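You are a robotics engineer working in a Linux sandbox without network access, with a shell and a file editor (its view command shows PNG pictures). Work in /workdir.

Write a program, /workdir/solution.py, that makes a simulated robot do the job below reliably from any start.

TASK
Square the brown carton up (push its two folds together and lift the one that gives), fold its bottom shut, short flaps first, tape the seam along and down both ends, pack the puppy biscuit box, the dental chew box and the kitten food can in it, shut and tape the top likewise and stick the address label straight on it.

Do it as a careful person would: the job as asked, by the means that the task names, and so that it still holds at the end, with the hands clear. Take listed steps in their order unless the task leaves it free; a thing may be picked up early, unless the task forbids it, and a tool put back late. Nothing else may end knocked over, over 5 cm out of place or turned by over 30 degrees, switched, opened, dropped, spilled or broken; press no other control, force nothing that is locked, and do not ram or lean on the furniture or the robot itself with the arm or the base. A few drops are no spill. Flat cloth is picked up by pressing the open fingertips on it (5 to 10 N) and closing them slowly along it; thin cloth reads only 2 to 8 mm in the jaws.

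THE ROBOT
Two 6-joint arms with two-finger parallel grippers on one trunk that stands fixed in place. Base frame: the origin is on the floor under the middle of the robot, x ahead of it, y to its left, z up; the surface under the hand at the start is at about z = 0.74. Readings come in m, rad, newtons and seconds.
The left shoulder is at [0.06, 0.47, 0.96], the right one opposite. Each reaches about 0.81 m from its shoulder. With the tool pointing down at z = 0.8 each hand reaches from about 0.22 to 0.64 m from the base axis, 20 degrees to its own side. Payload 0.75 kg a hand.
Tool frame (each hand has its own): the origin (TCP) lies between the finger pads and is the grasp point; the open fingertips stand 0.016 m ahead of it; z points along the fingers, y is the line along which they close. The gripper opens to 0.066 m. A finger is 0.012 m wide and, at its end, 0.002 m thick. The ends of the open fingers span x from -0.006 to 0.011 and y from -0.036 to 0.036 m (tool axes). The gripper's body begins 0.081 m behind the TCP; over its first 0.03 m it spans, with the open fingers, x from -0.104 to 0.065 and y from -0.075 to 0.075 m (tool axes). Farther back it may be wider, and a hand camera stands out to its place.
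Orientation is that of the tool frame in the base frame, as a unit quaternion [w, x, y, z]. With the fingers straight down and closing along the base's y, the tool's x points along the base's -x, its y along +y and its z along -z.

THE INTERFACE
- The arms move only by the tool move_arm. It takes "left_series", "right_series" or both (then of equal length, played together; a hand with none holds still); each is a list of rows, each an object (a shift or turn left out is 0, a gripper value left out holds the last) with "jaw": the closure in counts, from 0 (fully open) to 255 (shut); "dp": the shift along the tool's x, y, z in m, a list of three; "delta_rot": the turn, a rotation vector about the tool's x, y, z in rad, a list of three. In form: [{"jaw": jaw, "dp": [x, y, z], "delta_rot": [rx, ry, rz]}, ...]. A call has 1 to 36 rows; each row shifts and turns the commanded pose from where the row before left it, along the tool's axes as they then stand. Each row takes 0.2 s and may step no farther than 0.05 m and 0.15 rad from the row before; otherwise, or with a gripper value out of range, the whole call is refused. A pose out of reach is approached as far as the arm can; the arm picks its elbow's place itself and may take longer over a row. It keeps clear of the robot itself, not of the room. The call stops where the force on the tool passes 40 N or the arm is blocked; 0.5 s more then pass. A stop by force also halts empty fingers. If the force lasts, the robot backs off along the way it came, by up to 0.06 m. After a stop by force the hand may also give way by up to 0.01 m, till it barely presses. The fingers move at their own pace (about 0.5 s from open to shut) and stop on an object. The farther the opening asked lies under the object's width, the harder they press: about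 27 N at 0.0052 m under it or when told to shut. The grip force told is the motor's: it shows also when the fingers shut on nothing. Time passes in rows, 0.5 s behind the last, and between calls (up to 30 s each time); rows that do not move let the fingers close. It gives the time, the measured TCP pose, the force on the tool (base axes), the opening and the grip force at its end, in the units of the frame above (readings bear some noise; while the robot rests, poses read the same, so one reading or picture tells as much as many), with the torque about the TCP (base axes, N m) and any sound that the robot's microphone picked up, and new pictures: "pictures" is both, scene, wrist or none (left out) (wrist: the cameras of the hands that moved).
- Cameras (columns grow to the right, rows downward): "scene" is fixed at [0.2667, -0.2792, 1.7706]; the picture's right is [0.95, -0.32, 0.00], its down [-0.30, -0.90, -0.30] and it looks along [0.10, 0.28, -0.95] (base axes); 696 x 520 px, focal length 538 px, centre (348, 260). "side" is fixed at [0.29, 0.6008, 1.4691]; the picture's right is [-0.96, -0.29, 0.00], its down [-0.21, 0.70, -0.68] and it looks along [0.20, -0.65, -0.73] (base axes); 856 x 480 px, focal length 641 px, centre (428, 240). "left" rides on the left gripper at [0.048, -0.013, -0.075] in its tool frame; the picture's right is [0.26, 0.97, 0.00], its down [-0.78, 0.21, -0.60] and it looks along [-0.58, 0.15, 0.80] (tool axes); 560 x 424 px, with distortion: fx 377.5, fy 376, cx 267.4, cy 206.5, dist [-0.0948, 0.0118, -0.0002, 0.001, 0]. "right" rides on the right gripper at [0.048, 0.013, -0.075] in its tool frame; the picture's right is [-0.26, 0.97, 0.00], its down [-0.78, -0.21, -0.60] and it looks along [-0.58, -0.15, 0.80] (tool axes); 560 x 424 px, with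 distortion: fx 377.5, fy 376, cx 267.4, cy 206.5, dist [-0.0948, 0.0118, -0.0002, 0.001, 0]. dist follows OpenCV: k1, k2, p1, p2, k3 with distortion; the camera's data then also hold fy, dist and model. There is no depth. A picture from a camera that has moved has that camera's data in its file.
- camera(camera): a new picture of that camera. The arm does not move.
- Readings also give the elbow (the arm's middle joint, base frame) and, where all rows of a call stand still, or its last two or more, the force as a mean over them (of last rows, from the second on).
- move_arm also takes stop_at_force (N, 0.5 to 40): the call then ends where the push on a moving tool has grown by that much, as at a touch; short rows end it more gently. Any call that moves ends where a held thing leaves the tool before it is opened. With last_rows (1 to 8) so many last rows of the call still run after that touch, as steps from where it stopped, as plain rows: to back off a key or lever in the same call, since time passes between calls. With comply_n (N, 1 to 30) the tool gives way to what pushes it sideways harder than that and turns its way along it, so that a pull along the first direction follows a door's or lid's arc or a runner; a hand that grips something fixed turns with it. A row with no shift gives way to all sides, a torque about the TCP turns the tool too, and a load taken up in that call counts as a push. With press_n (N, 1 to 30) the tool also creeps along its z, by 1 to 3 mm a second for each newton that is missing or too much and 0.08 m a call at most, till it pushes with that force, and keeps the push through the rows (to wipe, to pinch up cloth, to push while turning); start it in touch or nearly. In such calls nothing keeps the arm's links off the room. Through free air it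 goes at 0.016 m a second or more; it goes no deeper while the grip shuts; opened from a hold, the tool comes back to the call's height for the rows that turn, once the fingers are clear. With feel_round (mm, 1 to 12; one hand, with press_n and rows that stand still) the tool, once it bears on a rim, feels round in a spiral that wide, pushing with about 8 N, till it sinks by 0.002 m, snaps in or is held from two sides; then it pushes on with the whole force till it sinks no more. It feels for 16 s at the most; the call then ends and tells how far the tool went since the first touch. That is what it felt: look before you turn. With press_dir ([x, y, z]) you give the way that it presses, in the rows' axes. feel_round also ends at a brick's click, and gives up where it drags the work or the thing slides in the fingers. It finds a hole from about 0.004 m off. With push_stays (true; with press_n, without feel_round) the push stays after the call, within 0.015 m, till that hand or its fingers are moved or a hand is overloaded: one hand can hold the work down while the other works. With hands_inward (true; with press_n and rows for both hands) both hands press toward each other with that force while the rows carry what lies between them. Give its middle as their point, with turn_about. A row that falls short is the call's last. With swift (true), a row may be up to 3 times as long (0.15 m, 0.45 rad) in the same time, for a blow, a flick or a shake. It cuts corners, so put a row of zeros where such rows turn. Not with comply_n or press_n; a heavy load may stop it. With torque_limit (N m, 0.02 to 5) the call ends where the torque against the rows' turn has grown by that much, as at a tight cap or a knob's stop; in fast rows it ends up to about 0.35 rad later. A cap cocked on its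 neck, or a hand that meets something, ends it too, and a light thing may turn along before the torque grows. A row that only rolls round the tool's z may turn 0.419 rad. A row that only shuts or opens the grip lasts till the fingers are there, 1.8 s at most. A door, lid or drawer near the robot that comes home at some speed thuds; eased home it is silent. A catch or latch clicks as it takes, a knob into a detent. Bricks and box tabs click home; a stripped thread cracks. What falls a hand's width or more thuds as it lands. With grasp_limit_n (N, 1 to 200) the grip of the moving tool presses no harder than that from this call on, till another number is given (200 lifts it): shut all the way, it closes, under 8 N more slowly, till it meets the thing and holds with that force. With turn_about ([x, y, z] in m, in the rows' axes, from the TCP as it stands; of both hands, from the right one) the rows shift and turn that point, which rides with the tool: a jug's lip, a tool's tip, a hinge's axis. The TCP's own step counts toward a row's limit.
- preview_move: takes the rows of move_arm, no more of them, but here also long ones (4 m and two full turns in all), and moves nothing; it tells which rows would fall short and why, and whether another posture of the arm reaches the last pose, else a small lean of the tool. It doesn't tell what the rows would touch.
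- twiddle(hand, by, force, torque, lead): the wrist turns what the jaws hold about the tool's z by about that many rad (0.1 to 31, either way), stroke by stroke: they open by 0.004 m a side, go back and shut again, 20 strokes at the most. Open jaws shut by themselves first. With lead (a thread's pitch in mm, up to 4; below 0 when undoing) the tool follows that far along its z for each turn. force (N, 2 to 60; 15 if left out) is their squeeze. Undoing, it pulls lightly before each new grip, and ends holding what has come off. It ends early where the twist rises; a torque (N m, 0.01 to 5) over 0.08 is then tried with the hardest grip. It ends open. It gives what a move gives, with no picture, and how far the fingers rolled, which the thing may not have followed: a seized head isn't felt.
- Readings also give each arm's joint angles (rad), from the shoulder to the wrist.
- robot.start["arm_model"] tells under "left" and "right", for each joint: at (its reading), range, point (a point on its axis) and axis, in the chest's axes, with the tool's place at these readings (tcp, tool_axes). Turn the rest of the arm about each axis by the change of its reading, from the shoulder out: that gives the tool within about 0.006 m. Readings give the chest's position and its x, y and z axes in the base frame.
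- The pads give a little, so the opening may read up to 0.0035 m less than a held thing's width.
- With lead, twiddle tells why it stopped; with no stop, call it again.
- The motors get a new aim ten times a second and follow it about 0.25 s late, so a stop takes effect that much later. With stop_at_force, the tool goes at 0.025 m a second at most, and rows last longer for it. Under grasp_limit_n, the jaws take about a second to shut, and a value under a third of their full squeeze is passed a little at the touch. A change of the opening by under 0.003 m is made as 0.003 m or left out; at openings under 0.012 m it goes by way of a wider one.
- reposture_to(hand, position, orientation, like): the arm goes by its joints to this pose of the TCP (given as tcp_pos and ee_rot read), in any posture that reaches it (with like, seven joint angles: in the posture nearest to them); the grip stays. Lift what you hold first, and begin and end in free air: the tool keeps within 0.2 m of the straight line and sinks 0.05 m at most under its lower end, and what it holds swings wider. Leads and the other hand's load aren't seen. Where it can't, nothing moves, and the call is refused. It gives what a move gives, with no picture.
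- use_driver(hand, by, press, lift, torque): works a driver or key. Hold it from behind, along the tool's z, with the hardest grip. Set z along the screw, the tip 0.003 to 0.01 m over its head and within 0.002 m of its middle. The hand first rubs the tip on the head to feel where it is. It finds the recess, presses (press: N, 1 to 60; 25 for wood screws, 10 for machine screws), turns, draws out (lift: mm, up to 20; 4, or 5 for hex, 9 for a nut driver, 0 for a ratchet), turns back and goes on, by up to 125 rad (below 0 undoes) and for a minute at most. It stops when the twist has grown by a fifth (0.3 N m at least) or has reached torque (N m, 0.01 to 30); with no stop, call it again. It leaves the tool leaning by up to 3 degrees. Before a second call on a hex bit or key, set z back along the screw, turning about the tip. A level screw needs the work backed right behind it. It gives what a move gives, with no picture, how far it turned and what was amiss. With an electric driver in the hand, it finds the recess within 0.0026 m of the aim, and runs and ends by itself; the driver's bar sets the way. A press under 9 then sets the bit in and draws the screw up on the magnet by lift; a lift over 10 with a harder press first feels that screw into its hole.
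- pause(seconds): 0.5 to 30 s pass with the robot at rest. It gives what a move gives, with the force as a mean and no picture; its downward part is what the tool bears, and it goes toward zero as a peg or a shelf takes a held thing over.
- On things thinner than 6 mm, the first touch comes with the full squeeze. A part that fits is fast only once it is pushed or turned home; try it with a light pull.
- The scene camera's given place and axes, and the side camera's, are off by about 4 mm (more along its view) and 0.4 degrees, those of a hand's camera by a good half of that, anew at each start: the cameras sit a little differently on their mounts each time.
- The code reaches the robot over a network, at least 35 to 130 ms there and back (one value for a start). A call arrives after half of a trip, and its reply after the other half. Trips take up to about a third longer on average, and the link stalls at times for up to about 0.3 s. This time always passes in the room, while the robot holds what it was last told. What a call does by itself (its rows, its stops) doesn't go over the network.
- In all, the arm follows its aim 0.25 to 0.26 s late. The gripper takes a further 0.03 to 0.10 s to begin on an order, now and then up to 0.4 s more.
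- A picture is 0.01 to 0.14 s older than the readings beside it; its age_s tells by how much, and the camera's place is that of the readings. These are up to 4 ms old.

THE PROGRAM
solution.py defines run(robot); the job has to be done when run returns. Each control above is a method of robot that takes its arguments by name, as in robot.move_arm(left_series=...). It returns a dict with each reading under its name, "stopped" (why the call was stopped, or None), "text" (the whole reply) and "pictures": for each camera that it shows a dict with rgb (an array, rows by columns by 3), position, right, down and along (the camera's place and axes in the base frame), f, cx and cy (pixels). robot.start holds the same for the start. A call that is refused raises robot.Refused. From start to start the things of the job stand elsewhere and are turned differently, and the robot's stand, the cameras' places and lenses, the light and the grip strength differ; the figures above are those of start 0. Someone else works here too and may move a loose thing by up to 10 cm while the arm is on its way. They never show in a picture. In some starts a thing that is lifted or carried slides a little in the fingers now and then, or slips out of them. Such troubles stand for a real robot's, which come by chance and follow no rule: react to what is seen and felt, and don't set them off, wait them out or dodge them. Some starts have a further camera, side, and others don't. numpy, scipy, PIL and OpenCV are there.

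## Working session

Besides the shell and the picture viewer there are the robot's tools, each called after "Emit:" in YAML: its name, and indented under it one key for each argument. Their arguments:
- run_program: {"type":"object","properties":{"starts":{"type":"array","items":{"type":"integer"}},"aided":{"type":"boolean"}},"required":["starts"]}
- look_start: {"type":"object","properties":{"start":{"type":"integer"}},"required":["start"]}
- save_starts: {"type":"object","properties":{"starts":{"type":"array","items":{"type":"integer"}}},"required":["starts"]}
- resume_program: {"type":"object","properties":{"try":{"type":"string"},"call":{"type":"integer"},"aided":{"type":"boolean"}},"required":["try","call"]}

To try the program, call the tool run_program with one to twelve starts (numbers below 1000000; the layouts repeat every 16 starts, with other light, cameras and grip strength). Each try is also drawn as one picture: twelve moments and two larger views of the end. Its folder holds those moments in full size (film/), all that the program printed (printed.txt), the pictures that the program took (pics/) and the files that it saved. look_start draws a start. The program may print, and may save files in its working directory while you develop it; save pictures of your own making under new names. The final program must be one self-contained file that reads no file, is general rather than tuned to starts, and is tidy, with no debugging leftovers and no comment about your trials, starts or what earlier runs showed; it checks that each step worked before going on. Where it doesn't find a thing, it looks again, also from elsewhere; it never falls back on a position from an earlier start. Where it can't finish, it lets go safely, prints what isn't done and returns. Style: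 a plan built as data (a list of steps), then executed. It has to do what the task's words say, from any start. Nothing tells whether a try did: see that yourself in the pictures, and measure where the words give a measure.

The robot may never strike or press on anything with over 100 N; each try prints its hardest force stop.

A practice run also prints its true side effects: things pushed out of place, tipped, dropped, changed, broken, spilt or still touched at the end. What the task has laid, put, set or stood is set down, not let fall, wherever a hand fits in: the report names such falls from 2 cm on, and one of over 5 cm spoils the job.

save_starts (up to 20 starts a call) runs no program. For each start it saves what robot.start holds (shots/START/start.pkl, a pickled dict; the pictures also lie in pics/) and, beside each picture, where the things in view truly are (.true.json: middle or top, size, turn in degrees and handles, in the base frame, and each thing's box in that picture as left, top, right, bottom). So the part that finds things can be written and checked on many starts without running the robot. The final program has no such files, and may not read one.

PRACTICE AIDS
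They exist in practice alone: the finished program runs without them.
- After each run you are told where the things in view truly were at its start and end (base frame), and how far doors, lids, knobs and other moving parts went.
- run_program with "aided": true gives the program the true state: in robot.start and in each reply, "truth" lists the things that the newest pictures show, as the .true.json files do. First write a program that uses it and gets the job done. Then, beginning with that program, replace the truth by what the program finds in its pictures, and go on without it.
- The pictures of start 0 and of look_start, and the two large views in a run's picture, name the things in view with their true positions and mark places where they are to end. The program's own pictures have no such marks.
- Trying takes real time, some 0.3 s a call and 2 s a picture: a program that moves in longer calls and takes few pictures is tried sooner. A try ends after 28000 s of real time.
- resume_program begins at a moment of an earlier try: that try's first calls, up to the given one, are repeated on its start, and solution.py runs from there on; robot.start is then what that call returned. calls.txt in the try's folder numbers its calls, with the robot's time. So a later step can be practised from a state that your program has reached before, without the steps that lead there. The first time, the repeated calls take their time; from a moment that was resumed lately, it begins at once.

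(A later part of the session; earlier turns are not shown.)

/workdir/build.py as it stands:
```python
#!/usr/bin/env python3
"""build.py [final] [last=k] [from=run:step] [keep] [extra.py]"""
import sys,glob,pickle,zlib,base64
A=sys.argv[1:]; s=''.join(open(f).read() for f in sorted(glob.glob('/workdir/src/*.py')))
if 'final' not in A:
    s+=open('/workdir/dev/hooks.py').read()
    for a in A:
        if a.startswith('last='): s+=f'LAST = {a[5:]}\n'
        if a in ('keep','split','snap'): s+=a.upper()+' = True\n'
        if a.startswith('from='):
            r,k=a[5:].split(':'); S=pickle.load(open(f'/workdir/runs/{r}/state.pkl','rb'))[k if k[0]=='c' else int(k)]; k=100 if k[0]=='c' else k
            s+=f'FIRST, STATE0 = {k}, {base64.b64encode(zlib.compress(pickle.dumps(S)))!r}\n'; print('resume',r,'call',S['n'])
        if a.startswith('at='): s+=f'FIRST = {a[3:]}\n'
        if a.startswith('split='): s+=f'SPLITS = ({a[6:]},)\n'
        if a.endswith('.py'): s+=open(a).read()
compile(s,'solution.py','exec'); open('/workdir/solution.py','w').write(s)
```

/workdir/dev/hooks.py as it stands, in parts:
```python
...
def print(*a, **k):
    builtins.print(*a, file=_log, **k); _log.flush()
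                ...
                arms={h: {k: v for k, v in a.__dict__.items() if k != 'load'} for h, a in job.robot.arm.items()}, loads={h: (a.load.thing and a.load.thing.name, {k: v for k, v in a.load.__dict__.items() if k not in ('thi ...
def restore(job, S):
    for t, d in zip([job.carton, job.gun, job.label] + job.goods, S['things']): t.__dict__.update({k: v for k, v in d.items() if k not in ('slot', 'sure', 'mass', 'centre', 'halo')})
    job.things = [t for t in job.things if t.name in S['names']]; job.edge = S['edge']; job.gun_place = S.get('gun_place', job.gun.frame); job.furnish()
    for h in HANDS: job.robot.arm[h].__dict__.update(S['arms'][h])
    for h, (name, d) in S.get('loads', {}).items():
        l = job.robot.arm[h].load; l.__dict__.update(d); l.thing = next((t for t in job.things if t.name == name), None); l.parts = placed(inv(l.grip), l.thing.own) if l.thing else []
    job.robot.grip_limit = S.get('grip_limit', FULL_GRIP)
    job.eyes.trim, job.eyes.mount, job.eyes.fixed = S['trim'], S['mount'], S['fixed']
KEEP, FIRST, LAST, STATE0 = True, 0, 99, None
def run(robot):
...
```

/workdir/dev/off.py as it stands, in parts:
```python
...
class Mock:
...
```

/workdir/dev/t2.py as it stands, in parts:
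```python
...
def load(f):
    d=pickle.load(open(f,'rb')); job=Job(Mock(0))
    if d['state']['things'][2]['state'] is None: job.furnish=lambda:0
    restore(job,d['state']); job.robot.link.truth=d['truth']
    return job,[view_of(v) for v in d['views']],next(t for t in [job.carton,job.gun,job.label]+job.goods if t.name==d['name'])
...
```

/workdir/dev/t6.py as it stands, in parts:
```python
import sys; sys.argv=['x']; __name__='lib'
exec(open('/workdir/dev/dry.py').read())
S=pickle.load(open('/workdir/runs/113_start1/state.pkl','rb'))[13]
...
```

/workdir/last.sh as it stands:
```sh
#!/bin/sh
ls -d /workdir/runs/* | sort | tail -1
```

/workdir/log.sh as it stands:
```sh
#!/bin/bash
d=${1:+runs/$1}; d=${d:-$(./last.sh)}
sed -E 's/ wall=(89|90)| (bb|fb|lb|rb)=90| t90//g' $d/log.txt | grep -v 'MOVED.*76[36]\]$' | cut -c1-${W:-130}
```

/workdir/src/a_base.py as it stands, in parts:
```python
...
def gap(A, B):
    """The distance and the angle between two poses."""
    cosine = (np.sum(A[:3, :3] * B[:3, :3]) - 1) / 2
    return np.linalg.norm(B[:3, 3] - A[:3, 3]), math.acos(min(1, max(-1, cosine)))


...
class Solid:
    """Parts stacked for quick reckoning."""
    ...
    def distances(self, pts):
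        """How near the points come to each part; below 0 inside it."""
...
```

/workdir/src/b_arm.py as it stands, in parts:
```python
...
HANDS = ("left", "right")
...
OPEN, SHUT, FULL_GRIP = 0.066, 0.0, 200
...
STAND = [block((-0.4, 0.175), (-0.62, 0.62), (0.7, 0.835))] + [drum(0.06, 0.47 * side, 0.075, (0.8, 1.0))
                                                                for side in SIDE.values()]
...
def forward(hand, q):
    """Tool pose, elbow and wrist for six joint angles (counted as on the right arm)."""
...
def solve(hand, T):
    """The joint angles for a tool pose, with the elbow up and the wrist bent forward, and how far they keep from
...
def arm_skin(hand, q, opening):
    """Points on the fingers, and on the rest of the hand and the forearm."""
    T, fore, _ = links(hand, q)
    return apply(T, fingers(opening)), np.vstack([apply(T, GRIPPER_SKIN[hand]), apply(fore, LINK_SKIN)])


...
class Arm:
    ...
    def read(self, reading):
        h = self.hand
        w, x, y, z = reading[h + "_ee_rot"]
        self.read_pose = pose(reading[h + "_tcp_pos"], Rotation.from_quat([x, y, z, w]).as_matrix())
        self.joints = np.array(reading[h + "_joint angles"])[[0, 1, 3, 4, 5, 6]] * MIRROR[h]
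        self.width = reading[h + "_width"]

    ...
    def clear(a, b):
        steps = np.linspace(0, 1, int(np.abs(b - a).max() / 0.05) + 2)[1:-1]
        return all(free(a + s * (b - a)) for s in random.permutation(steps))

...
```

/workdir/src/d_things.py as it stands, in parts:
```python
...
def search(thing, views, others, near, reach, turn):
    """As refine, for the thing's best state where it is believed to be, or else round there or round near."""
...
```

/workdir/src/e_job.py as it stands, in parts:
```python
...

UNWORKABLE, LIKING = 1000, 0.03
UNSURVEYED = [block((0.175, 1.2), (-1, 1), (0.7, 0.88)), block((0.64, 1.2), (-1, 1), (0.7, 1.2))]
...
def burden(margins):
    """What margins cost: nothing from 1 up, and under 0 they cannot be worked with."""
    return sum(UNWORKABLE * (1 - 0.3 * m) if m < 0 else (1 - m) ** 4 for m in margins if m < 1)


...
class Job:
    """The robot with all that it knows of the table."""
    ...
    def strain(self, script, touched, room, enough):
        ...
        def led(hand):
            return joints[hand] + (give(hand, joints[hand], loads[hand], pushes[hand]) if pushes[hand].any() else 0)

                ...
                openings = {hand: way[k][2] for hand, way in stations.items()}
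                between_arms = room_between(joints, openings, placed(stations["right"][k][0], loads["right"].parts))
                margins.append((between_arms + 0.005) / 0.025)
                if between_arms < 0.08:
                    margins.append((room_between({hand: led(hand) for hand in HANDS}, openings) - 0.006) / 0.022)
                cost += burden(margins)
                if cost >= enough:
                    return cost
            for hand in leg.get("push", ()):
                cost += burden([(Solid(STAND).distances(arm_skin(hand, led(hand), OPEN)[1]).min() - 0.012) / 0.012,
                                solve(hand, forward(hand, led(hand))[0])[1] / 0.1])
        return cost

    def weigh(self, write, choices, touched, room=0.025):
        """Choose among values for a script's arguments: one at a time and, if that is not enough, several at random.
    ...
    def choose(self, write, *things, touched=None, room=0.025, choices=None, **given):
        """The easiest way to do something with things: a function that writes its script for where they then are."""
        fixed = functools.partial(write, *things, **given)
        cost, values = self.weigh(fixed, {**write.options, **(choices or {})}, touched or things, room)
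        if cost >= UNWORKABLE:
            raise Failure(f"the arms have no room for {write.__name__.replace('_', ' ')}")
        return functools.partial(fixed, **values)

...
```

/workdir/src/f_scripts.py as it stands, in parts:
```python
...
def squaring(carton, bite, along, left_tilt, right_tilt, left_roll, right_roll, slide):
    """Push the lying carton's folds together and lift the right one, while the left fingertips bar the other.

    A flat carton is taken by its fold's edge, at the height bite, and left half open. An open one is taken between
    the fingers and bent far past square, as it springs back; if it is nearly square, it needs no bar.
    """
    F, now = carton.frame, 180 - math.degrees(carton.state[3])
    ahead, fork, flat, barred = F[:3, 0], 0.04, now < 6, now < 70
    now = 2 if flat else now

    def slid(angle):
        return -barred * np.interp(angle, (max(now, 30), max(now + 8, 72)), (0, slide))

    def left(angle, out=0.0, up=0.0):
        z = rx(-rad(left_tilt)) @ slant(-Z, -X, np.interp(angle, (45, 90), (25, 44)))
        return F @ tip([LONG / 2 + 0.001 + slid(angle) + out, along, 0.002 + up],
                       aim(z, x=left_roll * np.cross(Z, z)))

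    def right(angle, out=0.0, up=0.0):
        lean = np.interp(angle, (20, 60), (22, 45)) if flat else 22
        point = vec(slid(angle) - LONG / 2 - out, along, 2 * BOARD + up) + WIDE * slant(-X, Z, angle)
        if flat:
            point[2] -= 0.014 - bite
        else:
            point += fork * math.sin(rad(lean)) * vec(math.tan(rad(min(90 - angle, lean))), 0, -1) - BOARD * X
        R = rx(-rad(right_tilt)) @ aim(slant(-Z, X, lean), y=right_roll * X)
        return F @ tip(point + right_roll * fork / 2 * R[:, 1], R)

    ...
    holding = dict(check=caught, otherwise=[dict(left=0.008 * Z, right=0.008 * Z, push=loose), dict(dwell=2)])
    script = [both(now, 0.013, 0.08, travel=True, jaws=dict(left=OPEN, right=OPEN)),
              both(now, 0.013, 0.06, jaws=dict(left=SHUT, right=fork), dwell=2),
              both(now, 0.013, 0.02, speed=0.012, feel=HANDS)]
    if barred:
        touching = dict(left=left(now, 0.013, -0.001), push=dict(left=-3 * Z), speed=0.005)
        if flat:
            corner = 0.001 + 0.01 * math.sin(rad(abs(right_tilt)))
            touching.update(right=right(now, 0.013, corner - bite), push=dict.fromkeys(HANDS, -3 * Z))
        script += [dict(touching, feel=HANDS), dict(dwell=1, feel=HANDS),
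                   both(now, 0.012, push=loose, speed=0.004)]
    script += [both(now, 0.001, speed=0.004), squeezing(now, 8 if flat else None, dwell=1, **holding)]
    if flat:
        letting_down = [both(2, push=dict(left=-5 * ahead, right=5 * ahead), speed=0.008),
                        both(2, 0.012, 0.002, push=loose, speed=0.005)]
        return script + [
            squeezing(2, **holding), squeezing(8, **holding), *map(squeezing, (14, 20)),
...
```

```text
truly, at the start (base frame, m): brown carton middle [0.493, -0.005, 0.742], turned -84.0 degrees; puppy biscuit box middle [0.467, 0.215, 0.759], turned -90.0 degrees; brown carton inside top [0.449, -0.009, 0.828], turned -84.0 degrees; dental chew box middle [0.362, 0.3, 0.756], turned -76.0 degrees; kitten food can middle [0.325, 0.179, 0.759], turned -85.0 degrees; address label middle [0.555, 0.2, 0.815], turned -87.0 degrees; blue ball middle [0.389, 0.401, 0.762], turned -90.0 degrees; orange ball middle [0.327, 0.401, 0.762], turned -90.0 degrees; thumb nut middle [0.47, 0.37, 0.747], turned -90.0 degrees; pompom teaser middle [0.56, 0.367, 0.778], turned -90.0 degrees; yellow ball middle [0.389, 0.463, 0.762], turned -90.0 degrees; ball stand middle [0.358, 0.432, 0.744], turned -90.0 degrees; green ball middle [0.327, 0.463, 0.762], turned -90.0 degrees; label feeder middle [0.581, 0.202, 0.777], turned -87.0 degrees; brown carton left bottom flap middle [0.4, 0.021, 0.749], turned to 0.0 degrees (shut 90.0, open 0.0); brown carton front bottom flap middle [0.4, -0.015, 0.742], turned to 0.0 degrees (shut 90.0, open 0.0)
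truly, at the end (base frame, m): brown carton middle [0.226, -0.101, 0.909], turned 113.0 degrees; puppy biscuit box middle [0.408, 0.009, 0.759], turned 88.0 degrees; dental chew box middle [0.362, 0.3, 0.756], turned -76.0 degrees; kitten food can middle [0.325, 0.179, 0.759], turned -85.0 degrees; address label middle [0.555, 0.2, 0.815], turned -87.0 degrees; brown carton front top flap middle [0.293, -0.073, 0.968], turned to -0.9 degrees (shut 90.0, open 0.0); brown carton left top flap middle [0.389, -0.163, 0.897], turned to -0.2 degrees (shut 90.0, open 0.0); brown carton right top flap middle [0.292, 0.061, 0.897], turned to 0.2 degrees (shut 90.0, open 0.0); brown carton left wall middle [0.324, -0.191, 0.841], turned to 89.1 degrees (shut 90.0, open 0.0); brown carton front bottom flap middle [0.215, -0.106, 0.843], turned to 90.1 degrees (shut 90.0, open 0.0); brown carton back top flap middle [0.393, -0.027, 0.831], turned to -1.4 degrees (shut 90.0, open 0.0); brown carton right wall middle [0.227, 0.033, 0.841], turned to 89.1 degrees (shut 90.0, open 0.0); brown carton right bottom flap middle [0.211, -0.021, 0.811], turned to 89.9 degrees (shut 90.0, open 0.0); brown carton back wall middle [0.325, -0.056, 0.773], turned to 90.9 degrees (shut 90.0, open 0.0)
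truly, parts that move: brown carton left bottom flap turns from 90 (shut) to 0 (open) degrees: 0 at the start, 0 to 128.3 on the way, 89.9 at the end; brown carton front bottom flap turns from 90 (shut) to 0 (open) degrees: 0 at the start, -1.5 to 90.3 on the way, 90.1 at the end; brown carton left wall turns from 90 (shut) to 0 (open) degrees: 2 at the start, 2 to 135 on the way, 89.1 at the end; brown carton right bottom flap turns from 90 (shut) to 0 (open) degrees: -0 at the start, -0 to 128.6 on the way, 89.9 at the end; brown carton right wall turns from 90 (shut) to 0 (open) degrees: 2 at the start, 2 to 135 on the way, 89.1 at the end; brown carton back bottom flap turns from 90 (shut) to 0 (open) degrees: 0 at the start, 0 to 90.3 on the way, 90.2 at the end; brown carton back wall turns from 90 (shut) to 0 (open) degrees: 178 at the start, 45 to 178 on the way, 90.9 at the end; brown carton back top flap turns from 90 (shut) to 0 (open) degrees: 0 at the start, -5.1 to 9.8 on the way, -1.4 at the end

start 22: the program ran to its end; ended at 666 s after 298 calls; force stops 1, the hardest at 54 N; side effects: wj carton right is still touched; wj biscuits is still touched; wj carton back top is still touched; picture: runs/130_start22/film.png
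truly, at the start (base frame, m): brown carton middle [0.372, -0.172, 0.742], turned -92.0 degrees; puppy biscuit box middle [0.402, 0.034, 0.759], turned -146.0 degrees; brown carton inside top [0.327, -0.17, 0.828], turned -92.0 degrees; dental chew box middle [0.351, 0.153, 0.756], turned 117.0 degrees; kitten food can middle [0.289, 0.048, 0.759], turned -75.0 degrees; address label middle [0.529, 0.062, 0.815], turned -82.0 degrees; brown carton left wall middle [0.373, -0.137, 0.749], turned to 2.0 degrees (shut 90.0, open 0.0); brown carton front top flap middle [0.466, -0.175, 0.742], turned to 0.0 degrees (shut 90.0, open 0.0); brown carton left top flap middle [0.463, -0.14, 0.749], turned to 0.0 degrees (shut 90.0, open 0.0); brown carton back wall middle [0.366, -0.341, 0.752], turned to 178.0 degrees (shut 90.0, open 0.0); blue ball middle [0.339, 0.251, 0.762], turned -90.0 degrees; thumb nut middle [0.42, 0.221, 0.747], turned -90.0 degrees; brown carton back top flap middle [0.46, -0.345, 0.752], turned to 0.0 degrees (shut 90.0, open 0.0); orange ball middle [0.277, 0.251, 0.762], turned -90.0 degrees; brown carton front bottom flap middle [0.278, -0.168, 0.742], turned to 0.0 degrees (shut 90.0, open 0.0); brown carton left bottom flap middle [0.283, -0.133, 0.749], turned to 0.0 degrees (shut 90.0, open 0.0)
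truly, at the end (base frame, m): brown carton middle [0.385, -0.153, 0.815], turned -139.0 degrees; puppy biscuit box middle [0.325, -0.042, 0.841], turned -175.0 degrees; dental chew box middle [0.351, 0.153, 0.756], turned 117.0 degrees; kitten food can middle [0.289, 0.048, 0.759], turned -75.0 degrees; address label middle [0.529, 0.062, 0.815], turned -82.0 degrees; brown carton back top flap middle [0.263, -0.02, 0.885], turned to 5.5 degrees (shut 90.0, open 0.0); brown carton back wall middle [0.269, -0.026, 0.792], turned to 91.1 degrees (shut 90.0, open 0.0); brown carton left top flap middle [0.41, 0.0, 0.893], turned to -0.1 degrees (shut 90.0, open 0.0); brown carton back bottom flap middle [0.302, -0.063, 0.747], turned to 90.2 degrees (shut 90.0, open 0.0); brown carton left wall middle [0.418, -0.009, 0.803], turned to 88.9 degrees (shut 90.0, open 0.0); brown carton left bottom flap middle [0.391, -0.043, 0.757], turned to 89.9 degrees (shut 90.0, open 0.0); brown carton front top flap middle [0.377, -0.144, 0.908], turned to -0.9 degrees (shut 90.0, open 0.0); brown carton front bottom flap middle [0.361, -0.126, 0.759], turned to 90.1 degrees (shut 90.0, open 0.0); brown carton right bottom flap middle [0.272, -0.146, 0.757], turned to 89.9 degrees (shut 90.0, open 0.0); brown carton right top flap middle [0.228, -0.161, 0.893], turned to 0.2 degrees (shut 90.0, open 0.0); brown carton right wall middle [0.236, -0.17, 0.803], turned to 88.9 degrees (shut 90.0, open 0.0)
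truly, parts that move: brown carton left wall turns from 90 (shut) to 0 (open) degrees: 2 at the start, 2 to 131.9 on the way, 88.9 at the end; brown carton front top flap turns from 90 (shut) to 0 (open) degrees: 0 at the start, -1.6 to 12.4 on the way, -0.9 at the end; brown carton left top flap turns from 90 (shut) to 0 (open) degrees: 0 at the start, -0.2 to 0 on the way, -0.1 at the end; brown carton back wall turns from 90 (shut) to 0 (open) degrees: 178 at the start, 48.1 to 178 on the way, 91.1 at the end; brown carton back top flap turns from 90 (shut) to 0 (open) degrees: 0 at the start, -2.6 to 13.3 on the way, 5.5 at the end; brown carton front bottom flap turns from 90 (shut) to 0 (open) degrees: 0 at the start, -0.3 to 90.3 on the way, 90.1 at the end; brown carton left bottom flap turns from 90 (shut) to 0 (open) degrees: 0 at the start, 0 to 137.9 on the way, 89.9 at the end; brown carton back bottom flap turns from 90 (shut) to 0 (open) degrees: 0 at the start, 0 to 90.3 on the way, 90.2 at the end

start 28: the program ran to its end; ended at 706 s after 320 calls; force stops 0; side effects: none; picture: runs/130_start28/film.png
truly, at the start (base frame, m): brown carton middle [0.435, -0.103, 0.742], turned -69.0 degrees; puppy biscuit box middle [0.431, 0.142, 0.759], turned 103.0 degrees; brown carton inside top [0.393, -0.119, 0.828], turned -69.0 degrees; dental chew box middle [0.334, 0.251, 0.756], turned -136.0 degrees; kitten food can middle [0.282, 0.023, 0.759], turned -78.0 degrees; address label middle [0.536, 0.151, 0.815], turned -85.0 degrees; brown carton left wall middle [0.422, -0.07, 0.749], turned to 2.0 degrees (shut 90.0, open 0.0); brown carton left bottom flap middle [0.338, -0.102, 0.749], turned to 0.0 degrees (shut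 90.0, open 0.0); brown carton front bottom flap middle [0.347, -0.137, 0.742], turned to 0.0 degrees (shut 90.0, open 0.0); brown carton left top flap middle [0.507, -0.039, 0.749], turned to 0.0 degrees (shut 90.0, open 0.0); brown carton front top flap middle [0.523, -0.07, 0.742], turned to 0.0 degrees (shut 90.0, open 0.0); brown carton back wall middle [0.495, -0.262, 0.752], turned to 178.0 degrees (shut 90.0, open 0.0); brown carton back bottom flap middle [0.407, -0.295, 0.752], turned to 0.0 degrees (shut 90.0, open 0.0); brown carton back top flap middle [0.583, -0.229, 0.752], turned to 0.0 degrees (shut 90.0, open 0.0); blue ball middle [0.339, 0.351, 0.762], turned -90.0 degrees; orange ball middle [0.277, 0.351, 0.762], turned -90.0 degrees
truly, at the end (base frame, m): brown carton middle [0.379, -0.273, 0.792], turned -179.0 degrees; puppy biscuit box middle [0.427, 0.143, 0.759], turned 102.0 degrees; brown carton inside top [0.378, -0.186, 0.748], turned -179.0 degrees; dental chew box middle [0.334, 0.251, 0.756], turned -136.0 degrees; kitten food can middle [0.282, 0.023, 0.759], turned -78.0 degrees; address label middle [0.536, 0.151, 0.815], turned -85.0 degrees; brown carton back top flap middle [0.373, -0.1, 0.886], turned to 0.9 degrees (shut 90.0, open 0.0); brown carton right top flap middle [0.254, -0.188, 0.882], turned to 0.1 degrees (shut 90.0, open 0.0); brown carton front top flap middle [0.379, -0.272, 0.886], turned to 1.0 degrees (shut 90.0, open 0.0); brown carton back wall middle [0.373, -0.099, 0.792], turned to 91.1 degrees (shut 90.0, open 0.0); brown carton right wall middle [0.254, -0.187, 0.792], turned to 88.9 degrees (shut 90.0, open 0.0); brown carton left top flap middle [0.498, -0.184, 0.882], turned to 0.1 degrees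 (shut 90.0, open 0.0); brown carton right bottom flap middle [0.297, -0.186, 0.746], turned to 89.9 degrees (shut 90.0, open 0.0); brown carton back bottom flap middle [0.374, -0.142, 0.742], turned to 90.2 degrees (shut 90.0, open 0.0); brown carton front bottom flap middle [0.378, -0.229, 0.742], turned to 90.2 degrees (shut 90.0, open 0.0); brown carton left wall middle [0.498, -0.184, 0.792], turned to 88.9 degrees (shut 90.0, open 0.0)
truly, parts that move: brown carton left wall turns from 90 (shut) to 0 (open) degrees: 2 at the start, 2 to 132.6 on the way, 88.9 at the end; brown carton left bottom flap turns from 90 (shut) to 0 (open) degrees: 0 at the start, 0 to 137.9 on the way, 89.9 at the end; brown carton front bottom flap turns from 90 (shut) to 0 (open) degrees: 0 at the start, -0.3 to 90.3 on the way, 90.2 at the end; brown carton left top flap turns from 90 (shut) to 0 (open) degrees: 0 at the start, 0 to 0.1 on the way, 0.1 at the end; brown carton front top flap turns from 90 (shut) to 0 (open) degrees: 0 at the start, -0.1 to 2.6 on the way, 1 at the end; brown carton back wall turns from 90 (shut) to 0 (open) degrees: 178 at the start, 47.4 to 178 on the way, 91.1 at the end; brown carton back bottom flap turns from 90 (shut) to 0 (open) degrees: 0 at the start, 0 to 90.3 on the way, 90.2 at the end; brown carton back top flap turns from 90 (shut) to 0 (open) degrees: 0 at the start, -0.7 to 2.5 on the way, 0.9 at the end
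```

```bash
cd /workdir; cat > tr.sh <<'EOF'
#!/bin/bash
# troubles of a batch: tr.sh RUN
for d in $(ls -d runs/$1_start* | sort -t t -k3 -n); do echo "== ${d#*start}"; awk '/^STEP/{s=$2} /Trouble|Could not|NOT DONE|ALL DONE|NOT FOUND|MOVED|Traceback|Error/{l=$0; sub(/Trouble, trying to [^:]*: /,"",l); sub(/\(the readings.*/,"",l); if(l!~/76[36]\]$/) print "  " s ":" NR " " substr(l,1,105)} /CHECK FAILED/{c[s]++} END{o=""; for(k in c) o=o " " k "x" c[k]; print "  checks" o}' $d/log.txt; done
EOF
chmod +x tr.sh; ./tr.sh 130
```

```text
== 1
  5:112    MOVED [171] red tape gun [484,-513,782]->[481,-513,770]
  7:153   see[220] puppy biscui q0.44/4 NOT FOUND C[425,-309,792] y-170 t90 wall=90 bb=90 rb=90 
  9:230   see[322] kitten food  q0.59/5 NOT FOUND C[425,-309,792] y-170 t90 wall=90 bb=90 fb=90 
  12:289 the arms have no room for taping.
  12:317 the arms have no room for taping.
  12:345 the arms have no room for taping.
  12:352    MOVED [481] red tape gun [477,-511,781]->[473,-511,769]
  12:359 NOT DONE tape the top
  checks 1x1 12x3
== 5
  10:226    MOVED [321] puppy biscuit box [418,-272,766]->[328,-159,767]
  12:278 the arms have no room for taping.
  14:350 ALL DONE
  checks 1x1 12x1
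== 7
  5:83 the tape gun does not hang in the hand as it should.
  5:88 Could not recover: the right arm finds no free way.
  5:89 NOT DONE tape the bottom
  checks 1x1
== 9
  1:21 a move was stopped (stopped in row 33 (right hand): the held thing left the tool; the commanded pose is n
  7:152    MOVED [221] puppy biscuit box [333,-42,759]->[326,-97,759]
  7:155 something is in the way of the puppy biscuit box.
  7:167 a move was stopped (stopped in row 5 (right hand): the force on the tool passed its limit at 56 N 
  7:179 a move was stopped (stopped in row 5 (right hand): the force on the tool passed its limit at 54 N 
  7:193 the right arm finds no free way.
  7:202 NOT DONE pack the puppy biscuit box
  checks 1x1 7x4
== 10
  10:216    MOVED [306] puppy biscuit box [390,-271,766]->[313,-148,767]
  10:218    MOVED [306] kitten food can [346,-186,766]->[398,-104,767]
  14:310 ALL DONE
  checks 1x1
== 13
  14:325 ALL DONE
  checks 1x1
== 14
  1:19 a move was stopped (stopped in row 4 (right hand): the arm was blocked; the commanded pose is now the mea
  1:35 a move was stopped (stopped in row 4 (right hand): the arm was blocked; the commanded pose is now the mea
  1:51 a move was stopped (stopped in row 4 (right hand): the arm was blocked; the commanded pose is now the mea
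  1:67 a move was stopped (stopped in row 4 (right hand): the arm was blocked; the commanded pose is now the mea
  1:71    MOVED [106] red tape gun [442,-526,769]->[439,-561,769]
  1:93 a move was stopped (stopped in row 24 (right hand): the held thing left the tool; the commanded pose is n
  1:97   see[137] brown carton q0.42/4 NOT FOUND C[433,-95,799] y-101 t29 wall=16 
  1:112 a move was stopped (stopped in row 28 (right hand): the held thing left the tool; the commanded pose is n
  1:134 a move was stopped (stopped in row 4 (right hand): the arm was blocked; the commanded pose is now the mea
  1:150 a move was stopped (stopped in row 4 (right hand): the arm was blocked; the commanded pose is now the mea
  1:156 NOT DONE square the carton up
  checks 1x8
== 15
  14:319 ALL DONE
  checks 1x1
== 19
  9:225    MOVED [318] kitten food can [346,-34,759]->[344,-21,768]
  9:227    MOVED [319] kitten food can [344,-21,768]->[344,-37,768]
  9:229 the right hand has no proper hold of the kitten food can.
  9:238   see[334] kitten food  q0.53/5 NOT FOUND C[367,-310,792] y-178 t90 wall=88 bb=90 lb=90 rb=90 
  9:241   see[340] kitten food  q0.56/5 NOT FOUND C[367,-310,792] y-178 t90 wall=88 bb=90 lb=90 rb=90 
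  9:244   see[346] kitten food  q0.58/5 NOT FOUND C[367,-310,792] y-178 t90 wall=88 bb=90 lb=90 rb=90 
  9:247   see[352] kitten food  q0.56/5 NOT FOUND C[367,-310,792] y-178 t90 wall=88 bb=90 lb=90 rb=90 
  9:249 the kitten food can is never where it was seen.
  9:258   see[370] kitten food  q0.54/5 NOT FOUND C[367,-310,792] y-178 t90 wall=88 bb=90 lb=90 rb=90 
  9:261   see[376] kitten food  q0.51/5 NOT FOUND C[367,-310,792] y-178 t90 wall=88 bb=90 lb=90 rb=90 
  9:264   see[382] kitten food  q0.56/5 NOT FOUND C[367,-310,792] y-178 t90 wall=88 bb=90 lb=90 rb=90 
  9:267   see[388] kitten food  q0.49/5 NOT FOUND C[367,-310,792] y-178 t90 wall=88 bb=90 fb=90 lb=90 rb=90 
  9:269 the kitten food can is never where it was seen.
  9:282 the right hand has no proper hold of the kitten food can.
  9:288 NOT DONE pack the kitten food can
  checks 1x1 9x4
== 20
  7:145    MOVED [217] puppy biscuit box [467,215,759]->[432,217,759]
  7:154 the left arm finds no free way.
  7:179 something is in the way of the puppy biscuit box.
  7:183   see[269] brown carton q0.33/4 NOT FOUND C[226,-101,909] y113 t141 wall=89 bb=90 fb=90 lb=90 rb=90 
  7:184   see[274] brown carton q0.42/4 NOT FOUND C[226,-101,909] y113 t141 wall=89 fb=90 lb=90 
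  7:185   see[279] brown carton q0.34/5 NOT FOUND C[226,-101,909] y113 t141 wall=89 fb=90 lb=90 rb=90 
  7:186 Could not recover: the brown carton is not to be seen.
  7:187 NOT DONE pack the puppy biscuit box
  checks 1x1 7x1
== 22
  1:11   see[33] brown carton q0.44/3 NOT FOUND C[372,-172,742] y-92 t0 wall=2.0 
  1:14   see[41] brown carton q0.45/3 NOT FOUND C[372,-172,742] y-92 t0 wall=2.0 
  1:17   see[49] brown carton q0.44/3 NOT FOUND C[372,-172,742] y-92 t0 wall=2.0 
  1:20   see[57] brown carton q0.45/3 NOT FOUND C[372,-172,742] y-92 t0 wall=2.0 
  1:22 the brown carton is never where it was seen.
  1:39 the carton tilts and does not open.
  7:198 something is in the way of the puppy biscuit box.
  7:204 Could not recover: a move was stopped (stopped in row 3 (right hand): the force on the tool passed its li
  7:205 NOT DONE pack the puppy biscuit box
  checks 1x3
== 28
  1:28 the arms have no room for squaring.
  7:173 the arms have no room for passing over.
  7:187 the arms have no room for passing over.
  7:201 the arms have no room for passing over.
  7:215 the arms have no room for passing over.
  7:221 NOT DONE pack the puppy biscuit box
  checks 1x2 7x4
```

```bash
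cd /workdir && W=150 ./log.sh 130_start14 | sed -n '9,21p;84,100p' | cut -c1-150; echo; W=150 ./log.sh 130_start9 | sed -n '16,27p'; grep -h "TXT" runs/130_start14/log.txt | head -3; sed -n 1,3p runs/130_start14/calls.txt
```

```text
  plan scripts 1.2 along:-0.035 slide:0.07
  plan squaring 1.2 along:-0.035 slide:0.07
  see[33] brown carton q0.60/1 [459,-134] [102,178,0,0,0,0] err[4,1,0] -0.0 | C[454,-135,742] y-78 t0 wall=2.0 
   .[34] l[465,4,762] m[0,1,0] F[0,0,1] w0 r[552,-405,775] m[-1,-2,1] F[1,0,2] w40 C[454,-135,742] y-78 t0 wall=2.0  
   .[35] l[465,4,741] m[0,0,-1] F[-5,5,6] w0 r[552,-405,748] m[-1,-1,1] F[-5,-1,9] w40 C[454,-135,742] y-78 t0 wall=2.0  
   .[36] l[465,4,741] m[0,1,-1] F[-8,8,9] w0 r[552,-405,748] m[-1,0,1] F[-6,-1,3] w40 C[454,-135,742] y-78 t0 wall=2.0  
   .[37] l[468,-9,742] m[1,0,-1] F[-6,14,2] w0 r[549,-393,755] m[1,2,3] F[6,-8,-3] w41 C[455,-135,742] y-78 t0 wall=2.0  
   .[38] l[468,-9,742] m[4,-2,1] F[-7,24,0] w0 r[549,-393,755] m[1,2,3] F[5,-20,-2] w43 C[456,-136,742] y-78 t0 wall=2.1  
   TXT 39 stopped in row 4 (right hand): the arm was blocked; the commanded pose is now the measured one
   .[39] l[472,-11,743] m[0,0,0] F[1,0,0] w0 r[550,-392,768] m[0,0,0] F[-1,0,1] w48 C[456,-136,742] y-78 t0 wall=3.6  
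Trouble, trying to square the carton up: a move was stopped (stopped in row 4 (right hand): the arm was blocked; the commanded pose is now the measure
   .[40]  C[458,-138,743] y-79 t1 wall=2.0  
   .[41]  C[458,-138,744] y-79 t1 wall=2.0  
   .[119] l[397,35,762] m[1,2,0] F[0,0,2] w0 r[440,-382,775] m[1,1,-1] F[1,1,2] w40 C[445,-94,742] y-84 t0 wall=2.0  
   .[120] l[397,35,741] m[-2,-4,0] F[-2,1,6] w0 r[440,-382,751] m[-2,-1,1] F[-5,-1,10] w39 C[445,-94,742] y-84 t0 wall=2.0  
   .[121] l[397,35,741] m[-3,-2,-1] F[2,-4,2] w0 r[440,-382,751] m[-2,-1,1] F[-9,-2,12] w39 C[445,-94,742] y-84 t0 wall=2.0  
   .[122] l[399,22,742] m[2,1,-1] F[-2,11,2] w0 r[439,-369,755] m[2,3,2] F[4,-7,-1] w41 C[445,-93,742] y-84 t0 wall=2.0  
   .[123] l[399,22,742] m[3,-1,0] F[-6,24,0] w0 r[439,-369,755] m[0,3,3] F[3,-20,-2] w43 C[444,-94,742] y-84 t0 wall=2.0  
   .[124] l[399,22,742] m[5,-2,1] F[-5,24,0] w0 r[438,-367,773] m[1,2,2] F[5,-20,-1] w43 C[446,-95,742] y-84 t0 wall=8  
   .[125] l[399,22,742] m[4,-1,0] F[-2,7,0] w0 r[436,-347,836] m[4,1,4] F[0,-4,0] w41 C[447,-95,742] y-84 t0 wall=31  
   TXT 127 stopped in row 24 (right hand): the held thing left the tool; the commanded pose is now the measured one
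   .[127] l[415,-63,744] m[0,0,0] F[0,0,-1] w0 r[435,-331,918] m[0,0,0] F[-2,0,0] w40 C[459,-166,794] y-83 t25 wall=17  
Trouble, trying to square the carton up: a move was stopped (stopped in row 24 (right hand): the held thing left the tool; the commanded pose is now t
   .[128]  C[461,-168,797] y-82 t27 wall=17  
   .[129]  C[461,-168,797] y-82 t27 wall=17  
   .[130] l[413,-43,796] m[3,-5,16] F[2,-4,-2] w0 r[432,-352,958] m[1,0,8] F[-1,0,-2] w40 C[455,-172,802] y-82 t31 wall=16  
  see[137] brown carton q0.42/4 NOT FOUND C[433,-95,799] y-101 t29 wall=16 
  see[142] brown carton q0.73/1 [445,-102] [83,177,0,0,0,0] err[2,1,0] -0.0 | C[443,-103,742] y-97 t0 wall=3.6 
  CHECK FAILED
  plan scripts 3.4 along:-0.02 left_tilt:15 right_tilt:15 slide:0.09

   .[38] l[405,-6,742] m[8,-1,1] F[-1,20,0] w0 r[426,-398,755] m[6,-2,1] F[2,-21,-2] w44 C[425,-131,742] y-88 t0 wall=2.0  
   .[39] l[405,-6,742] m[7,-3,1] F[-3,26,0] w0 r[425,-396,772] m[8,-3,1] F[2,-21,-1] w44 C[426,-132,742] y-87 t0 wall=8  
   .[40] l[405,-6,742] m[5,-4,1] F[0,9,-1] w0 r[423,-376,835] m[7,0,3] F[0,-7,1] w41 C[424,-135,742] y-87 t0 wall=34  
   TXT 42 stopped in row 33 (right hand): the held thing left the tool; the commanded pose is now the measured one
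   .[42] l[418,-70,744] m[0,0,0] F[-1,2,0] w0 r[429,-389,904] m[0,0,0] F[0,0,-1] w40 C[431,-192,769] y-87 t13 wall=32  
Trouble, trying to square the carton up: a move was stopped (stopped in row 33 (right hand): the held thing left the tool; the commanded pose is now t
   .[43]  C[433,-194,775] y-87 t14 wall=32  
   .[44]  C[434,-194,775] y-87 t14 wall=32  
   .[45] l[417,-50,786] m[4,-6,18] F[3,-3,-2] w0 r[421,-411,943] m[1,-1,6] F[0,0,-2] w40 C[429,-185,742] y-89 t0 wall=24  
  see[52] brown carton q0.74/1 [435,-182] [91,161,0,0,0,0] err[6,2,1] 0.2 | C[429,-184,742] y-89 t0 wall=19 
  CHECK FAILED
  plan scripts 0.2 along:0.035 left_roll:-1 slide:0.03
   TXT 39 stopped in row 4 (right hand): the arm was blocked; the commanded pose is now the measured one
   TXT 58 stopped in row 4 (right hand): the arm was blocked; the commanded pose is now the measured one
   TXT 77 stopped in row 4 (right hand): the arm was blocked; the commanded pose is now the measured one
1 0.8 s reposture_to
2 1.7 s reposture_to
3 7.8 s move_arm
```

```bash
cd /workdir && cat > dev/why.py <<'EOF'
"""helpers: job = at(run, call) restores a snapshot into a mock job"""
import sys,os; argv=sys.argv; sys.argv=['x']; __name__='why'
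exec(open('/workdir/dev/dry.py').read())
_h=open('/workdir/dev/hooks.py').read(); exec(_h[_h.index('def restore'):_h.index('KEEP, FIRST')])
def at(run,key):
    S=pickle.load(open(f'/workdir/runs/{run}/state.pkl','rb'))
    if isinstance(key,str) and key[0]=='l': S=pickle.load(open(f'/workdir/runs/{run}/look{key[1:]}.pkl','rb'))['state']
    else: S=S[key]
    m=Mock(int(run.split('start')[1])%16); job=Job(m); restore(job,S)
    for h in HANDS: m.T[h]=job.robot.arm[h].sent
    return job
EOF
cat > /tmp/t.py <<'EOF'
exec(open('/workdir/dev/why.py').read())
import re
for run,calls in [('130_start14',None),('124_start12',None),('130_start9',None),('130_start1',None),('130_start20',None),('130_start15',None),('130_start7',None)]:
    S=pickle.load(open(f'/workdir/runs/{run}/state.pkl','rb')); L=open(f'/workdir/runs/{run}/log.txt').read()
    blocked=[int(x) for x in re.findall(r'TXT (\d+) stopped.*blocked',L)]; o=[]
    for k,s in S.items():
        if isinstance(k,str) and 19<np.linalg.norm(s['arms']['right']['push'])<21:
            a=s['arms']; o.append(f"{k}{'B' if s['n']+1 in blocked else ''}:"+'/'.join(f"{1000*gap(a[h]['sent'],a[h]['read_pose'])[0]:.0f}mm{gap(a[h]['sent'],a[h]['read_pose'])[1]:.2f}" for h in HANDS))
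    print(run,' '.join(o))
S=pickle.load(open(f'/workdir/runs/130_start13/state.pkl','rb'))
print(sorted({(round(1000*gap(s['arms'][h]['sent'],s['arms'][h]['read_pose'])[0]),h,k) for k,s in S.items() for h in HANDS if isinstance(k,str)})[-12:])
EOF
python3 /tmp/t.py
```

```text
130_start14 c38B:68mm0.12/75mm0.12 c57B:68mm0.12/73mm0.11 c76B:73mm0.12/73mm0.11 c95B:78mm0.13/77mm0.12 c123:55mm0.10/43mm0.10 c150:81mm0.12/42mm0.10 c182B:86mm0.13/74mm0.11 c201B:86mm0.13/74mm0.11
124_start12 c68:60mm0.10/45mm0.12 c84B:68mm0.14/75mm0.12 c112:65mm0.13/57mm0.10
130_start9 c38:68mm0.11/47mm0.12
130_start1 c38:68mm0.12/43mm0.11
130_start20 c47:50mm0.09/45mm0.08
130_start15 c38:71mm0.11/41mm0.08
130_start7 c38:72mm0.11/34mm0.06
[(47, 'left', 'c156'), (47, 'left', 'c157'), (49, 'left', 'c175'), (53, 'left', 'c184'), (54, 'left', 'c183'), (56, 'left', 'c180'), (58, 'left', 'c179'), (60, 'left', 'c177'), (60, 'left', 'c178'), (65, 'left', 'c176'), (65, 'left', 'c38'), (71, 'left', 'c39')]
```

```bash
cd /workdir && cat > /tmp/e1.py <<'EOF'
import sys; sys.path.insert(0,'dev'); from ed import *
sub(F,"""    ahead, fork, flat, barred = F[:3, 0], 0.04, now < 6, now < 70
    now = 2 if flat else now
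""","""    ahead, lean, flat, barred = F[:3, 0], 22, now < 6, now < 70
    now, fork = (2, 0.024) if flat else (now, 0.04)
""")
sub(F,"        lean = np.interp(angle, (20, 60), (22, 45)) if flat else 22\n","")
sub(E,"""            for hand in leg.get("push", ()):
                cost += burden([(Solid(STAND).distances(arm_skin(hand, led(hand), OPEN)[1]).min() - 0.012) / 0.012,
                                solve(hand, forward(hand, led(hand))[0])[1] / 0.1])
""","""            for hand in leg.get("push", ()):
                commanded, (first, *_), (last, *_) = forward(hand, led(hand))[0], stations[hand][0], stations[hand][-1]
                lagging = gap(commanded, last)[0] * (gap(first, last)[0] > 0.005)
                cost += burden([(Solid(STAND).distances(arm_skin(hand, led(hand), OPEN)[1]).min() - 0.012) / 0.012,
                                solve(hand, commanded)[1] / 0.1, (MOST_LAG - lagging) / 0.015])
""")
sub(E,"UNWORKABLE, LIKING = 1000, 0.03","UNWORKABLE, LIKING, MOST_LAG = 1000, 0.03, 0.066")
EOF
python3 /tmp/e1.py; ./build.py from=130_start14:1 last=1; cat > rs.sh <<'EOF'
#!/bin/bash
# compact log of the last run (no forces, no carton truth unless T=1)
d=${1:+runs/$1}; d=${d:-$(./last.sh)}; echo $d
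sed -n "${2:-1,\$}p" $d/log.txt | sed -E 's/ wall=(8[89]|9[01])| (bb|fb|lb|rb)=90| t90| t0//g; s/\(the readings.*//; s/^ +//' | grep -v 'MOVED.*76[36]\]$' | cut -c1-${W:-135}
EOF
chmod +x rs.sh
```

```text
resume 130_start14 call 30
```

Emit:
resume_program:
  try: "130_start14"
  call: 30
  aided: true

```text
start 14: the program ran to its end; ended at 162 s after 43 calls; force stops 0; side effects: none; picture: runs/131_start14/film.png
truly, at the start (base frame, m): brown carton middle [0.454, -0.135, 0.742], turned -78.0 degrees; puppy biscuit box middle [0.427, 0.101, 0.759], turned 179.0 degrees; brown carton inside top [0.411, -0.145, 0.828], turned -78.0 degrees; dental chew box middle [0.403, 0.199, 0.756], turned 12.0 degrees; kitten food can middle [0.319, 0.054, 0.759], turned 163.0 degrees; address label middle [0.594, 0.129, 0.815], turned -90.0 degrees; orange ball middle [0.327, 0.301, 0.762], turned -90.0 degrees; blue ball middle [0.389, 0.301, 0.762], turned -90.0 degrees; brown carton front bottom flap middle [0.363, -0.155, 0.742], turned to 0.0 degrees (shut 90.0, open 0.0); brown carton left bottom flap middle [0.359, -0.12, 0.749], turned to 0.0 degrees (shut 90.0, open 0.0); thumb nut middle [0.47, 0.27, 0.747], turned -90.0 degrees; brown carton back bottom flap middle [0.399, -0.321, 0.752], turned to 0.0 degrees (shut 90.0, open 0.0); brown carton left wall middle [0.447, -0.101, 0.749], turned to 2.0 degrees (shut 90.0, open 0.0); ball stand middle [0.358, 0.332, 0.744], turned -90.0 degrees; brown carton back wall middle [0.491, -0.301, 0.752], turned to 178.0 degrees (shut 90.0, open 0.0); green ball middle [0.327, 0.363, 0.762], turned -90.0 degrees
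truly, at the end (base frame, m): brown carton middle [0.459, -0.221, 0.742], turned -82.0 degrees; puppy biscuit box middle [0.428, 0.101, 0.759], turned 179.0 degrees; dental chew box middle [0.403, 0.199, 0.756], turned 12.0 degrees; kitten food can middle [0.319, 0.054, 0.759], turned 163.0 degrees; address label middle [0.594, 0.129, 0.815], turned -90.0 degrees; brown carton back bottom flap middle [0.367, -0.237, 0.915], turned to 0.0 degrees (shut 90.0, open 0.0); brown carton back wall middle [0.46, -0.223, 0.915], turned to 90.9 degrees (shut 90.0, open 0.0); brown carton left bottom flap middle [0.353, -0.115, 0.829], turned to 0.0 degrees (shut 90.0, open 0.0); brown carton left wall middle [0.442, -0.101, 0.829], turned to 89.1 degrees (shut 90.0, open 0.0); brown carton right bottom flap middle [0.388, -0.356, 0.828], turned to 0.0 degrees (shut 90.0, open 0.0); brown carton back top flap middle [0.553, -0.209, 0.915], turned to 0.0 degrees (shut 90.0, open 0.0); brown carton left top flap middle [0.531, -0.088, 0.829], turned to 0.0 degrees (shut 90.0, open 0.0); brown carton right wall middle [0.477, -0.342, 0.829], turned to 89.1 degrees (shut 90.0, open 0.0); brown carton front bottom flap middle [0.367, -0.234, 0.742], turned to 0.1 degrees (shut 90.0, open 0.0); brown carton right top flap middle [0.566, -0.329, 0.828], turned to 0.0 degrees (shut 90.0, open 0.0); red tape gun middle [0.45, -0.519, 0.769], turned 3.0 degrees
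truly, parts that move: brown carton front bottom flap turns from 90 (shut) to 0 (open) degrees: 0 at the start, 0 to 0.1 on the way, 0.1 at the end; brown carton left bottom flap turns from 90 (shut) to 0 (open) degrees: 0 at the start, 0 to 0 on the way, 0 at the end; brown carton back bottom flap turns from 90 (shut) to 0 (open) degrees: 0 at the start, 0 to 0 on the way, 0 at the end; brown carton left wall turns from 90 (shut) to 0 (open) degrees: 2 at the start, 2 to 133 on the way, 89.1 at the end; brown carton back wall turns from 90 (shut) to 0 (open) degrees: 178 at the start, 47 to 178 on the way, 90.9 at the end; brown carton right bottom flap turns from 90 (shut) to 0 (open) degrees: -0 at the start, -0 to -0 on the way, 0 at the end; brown carton right wall turns from 90 (shut) to 0 (open) degrees: 2 at the start, 2 to 133 on the way, 89.1 at the end; brown carton left top flap turns from 90 (shut) to 0 (open) degrees: 0 at the start, 0 to 0 on the way, 0 at the end
```

```bash
cd /workdir && ./rs.sh | head -50
```

```text
/workdir/runs/131_start14
STEP 1 square the carton up [30] t=0
plan scripts 1147.8 along:-0.02 slide:0.07
plan write 2.1 y:-0.09 yaw:95 along:0.035 right_tilt:15 left_roll:-1 slide:0.12
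plan dragging 0.2 
.[32] l[437,-47,769] m[1,1,1] F[1,-1,1] w0 r[479,-242,772] m[0,-1,0] F[0,-1,1] w0 C[454,-135,742] y-78 wall=2.0  
.[33] l[437,-47,751] m[-2,5,-3] F[-6,9,13] w0 r[479,-242,754] m[-3,-3,0] F[0,-2,15] w0 C[455,-135,742] y-78 wall=2.0  
.[34] l[432,0,807] m[2,-4,-2] F[0,0,-2] w0 r[450,-200,810] m[1,4,2] F[0,0,-2] w0 C[445,-99,742] y-82 wall=2.0  
see[39] brown carton q0.74/1 [446,-100] [98,178,0,0,0,0] err[2,0,0] -0.1 | C[445,-99,742] y-82 wall=2.0 
plan scripts 1.0 along:0.02 slide:0.09
plan squaring 1.0 along:0.02 slide:0.09
see[42] brown carton q0.66/1 [448,-99] [98,178,0,0,0,0] err[3,0,0] 0.3 | C[445,-99,742] y-82 wall=2.0 
.[43] l[409,30,762] m[3,3,0] F[0,0,2] w0 r[470,-391,772] m[-1,0,2] F[0,0,2] w24 C[445,-99,742] y-82 wall=2.0  
.[44] l[409,30,741] m[-3,-2,-1] F[-3,1,7] w0 r[470,-391,745] m[-2,-1,1] F[-6,-1,10] w24 C[445,-99,744] y-82 t1 wall=2.0  
.[45] l[409,30,741] m[-2,-3,-1] F[-6,4,8] w0 r[470,-391,745] m[0,-1,2] F[-1,-1,-2] w24 C[444,-100,744] y-82 t1 wall=2.0  
.[46] l[411,17,742] m[4,-2,1] F[-3,11,2] w0 r[468,-378,752] m[2,2,4] F[4,-9,-2] w25 C[444,-99,742] y-82 wall=2.0  
.[47] l[411,17,742] m[5,-2,1] F[-5,22,1] w0 r[468,-378,752] m[1,2,4] F[6,-20,-3] w27 C[444,-100,742] y-82 wall=2.0  
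.[48] l[411,17,742] m[5,-3,2] F[-3,21,0] w0 r[468,-377,770] m[0,1,4] F[5,-22,0] w27 C[444,-101,742] y-82 wall=8  
.[49] l[411,17,742] m[5,-3,2] F[-1,8,-1] w0 r[465,-356,831] m[3,0,5] F[1,-8,0] w25 C[445,-102,742] y-81 wall=30  
.[52] l[422,-62,802] m[2,-1,3] F[2,-3,-3] w0 r[477,-441,923] m[1,1,3] F[-1,0,-2] w24 C[456,-187,742] y-82 wall=31  
see[57] brown carton q0.73/1 [458,-185] [99,150,0,0,0,0] err[2,2,0] 0.6 | C[456,-187,742] y-82 wall=31 
CHECK FAILED
plan scripts 0.3 left_tilt:15 slide:0.03
plan squaring 0.3 left_tilt:15 slide:0.03
see[60] brown carton q0.57/3 [460,-185] [99,150,0,0,0,0] err[4,1,0] 0.6 | C[456,-187,742] y-82 wall=31 
.[61] l[439,-53,762] m[3,2,0] F[0,1,0] w0 r[498,-441,847] m[0,-4,2] F[1,0,1] w41 C[456,-187,742] y-82 wall=31  
.[62] l[439,-53,741] m[-2,2,-1] F[-7,11,10] w0 C[456,-187,742] y-82 wall=31  
.[63] l[439,-53,741] m[-1,1,-1] F[-9,13,11] w0 C[456,-187,742] y-82 wall=31  
.[64] l[441,-66,742] m[1,-3,0] F[-4,11,1] w0 r[496,-428,827] m[1,1,7] F[4,-7,3] w41 C[457,-189,742] y-81 wall=33  
.[68] r[484,-345,970] m[1,1,2] F[0,0,-2] w41 C[459,-221,742] y-82  
see[73] brown carton q0.74/1 [461,-220] [98,91,0,0,0,0] err[2,1,0] 0.2 | C[459,-221,742] y-82 
ALL DONE
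END [73] t=162.1
```

```bash
cd /workdir && sed -i 's/right=right(now, 0.013, corner - bite)/right=right(now, 0.03, corner - bite)/' src/f_scripts.py; cat > /tmp/t.py <<'EOF'
exec(open('/workdir/dev/why.py').read())
import re
for run in ('130_start1','130_start5'):
    L=open(f'/workdir/runs/{run}/log.txt').read().split('\n'); i=next(k for k,l in enumerate(L) if 'no room for taping' in l)
    print('\n'.join(l[:150] for l in L[i-9:i] if 'plan' in l or 'see' in l or 'grip' in l)); 
    print([l for l in L[:i] if 'plan write' in l or 'plan scripts' in l][-2:])
    n=[re.search(r'see\[(\d+)\]',l) for l in L[:i]]; n=[m for m in n if m][-1].group(1)
    job=at(run,'l'+n); OUT.clear()
    try: job.choose(taping,job.carton,job.gun,grip=job.robot.right.load.grip)
    except Failure as e: pass
    print(OUT)
EOF
python3 /tmp/t.py
```

```text
  plan showing_the_gun 0.0 
  grip[396] [62,1,18] 50.5 sw-0.0 q0.40 err handle[3,5,1] centre[1,6,0]
  plan holding_shut 0.1 hold_roll:-1 hold_pitch:55
  see[401] brown carton q0.84/1 [403,-141] [-20,90,90,90,90,90] err[1,4,1] 0.3 | C[373,-227,792] y160 t90 wall=90 bt=90 fb=90 ft=90 lt=90 rt=90 
  plan taping 1036.8 last_lead:62 rise:0.09 change:0.03
['  plan write 2.3 yaw:-18 left_swivel:15 press_end:-1 press_way:(1, -4, -0.042) hold_pitch:62 last_lead:62 rise:0.09 change:0.0', '  plan scripts 2.5 left_swivel:15 press_end:-1 press_way:(1, -4, -0.042) hold_roll:-1 hold_pitch:38 hold_swivel:-15 last_lead:62 rise:0.09']
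['taping=1036.8(3s)[last_lead:62 rise:0.09 change:0.03]\n        led 0.003@15(15-15) /35\n       ']
  plan showing_the_gun 0.0 
  grip[383] [61,-1,18] 48.8 sw-0.6 q0.39 err handle[3,8,2] centre[2,8,2]
  plan holding_shut 0.1 hold_roll:-1 hold_pitch:55
  see[388] brown carton q0.72/1 [401,-143] [-20,90,90,90,90,90] err[6,3,1] 0.4 | C[367,-228,792] y160 t90 wall=89 bt=90 ft=90 lt=90 rt=90 
  plan taping 1030.8 last_lead:62 rise:0.09 change:0.03
['  plan write 2.4 yaw:-18 left_swivel:15 press_end:-1 press_way:(1, -4, -0.042) hold_pitch:62 last_lead:62 rise:0.09 change:0.0', '  plan scripts 2.5 left_swivel:15 press_end:-1 press_way:(1, -4, -0.042) hold_roll:-1 hold_swivel:-15 last_lead:62 rise:0.09 change:0.015']
['taping=1030.8(4s)[last_lead:62 rise:0.09 change:0.03]\n        led 0.004@15(15-15) /35\n       ']
```

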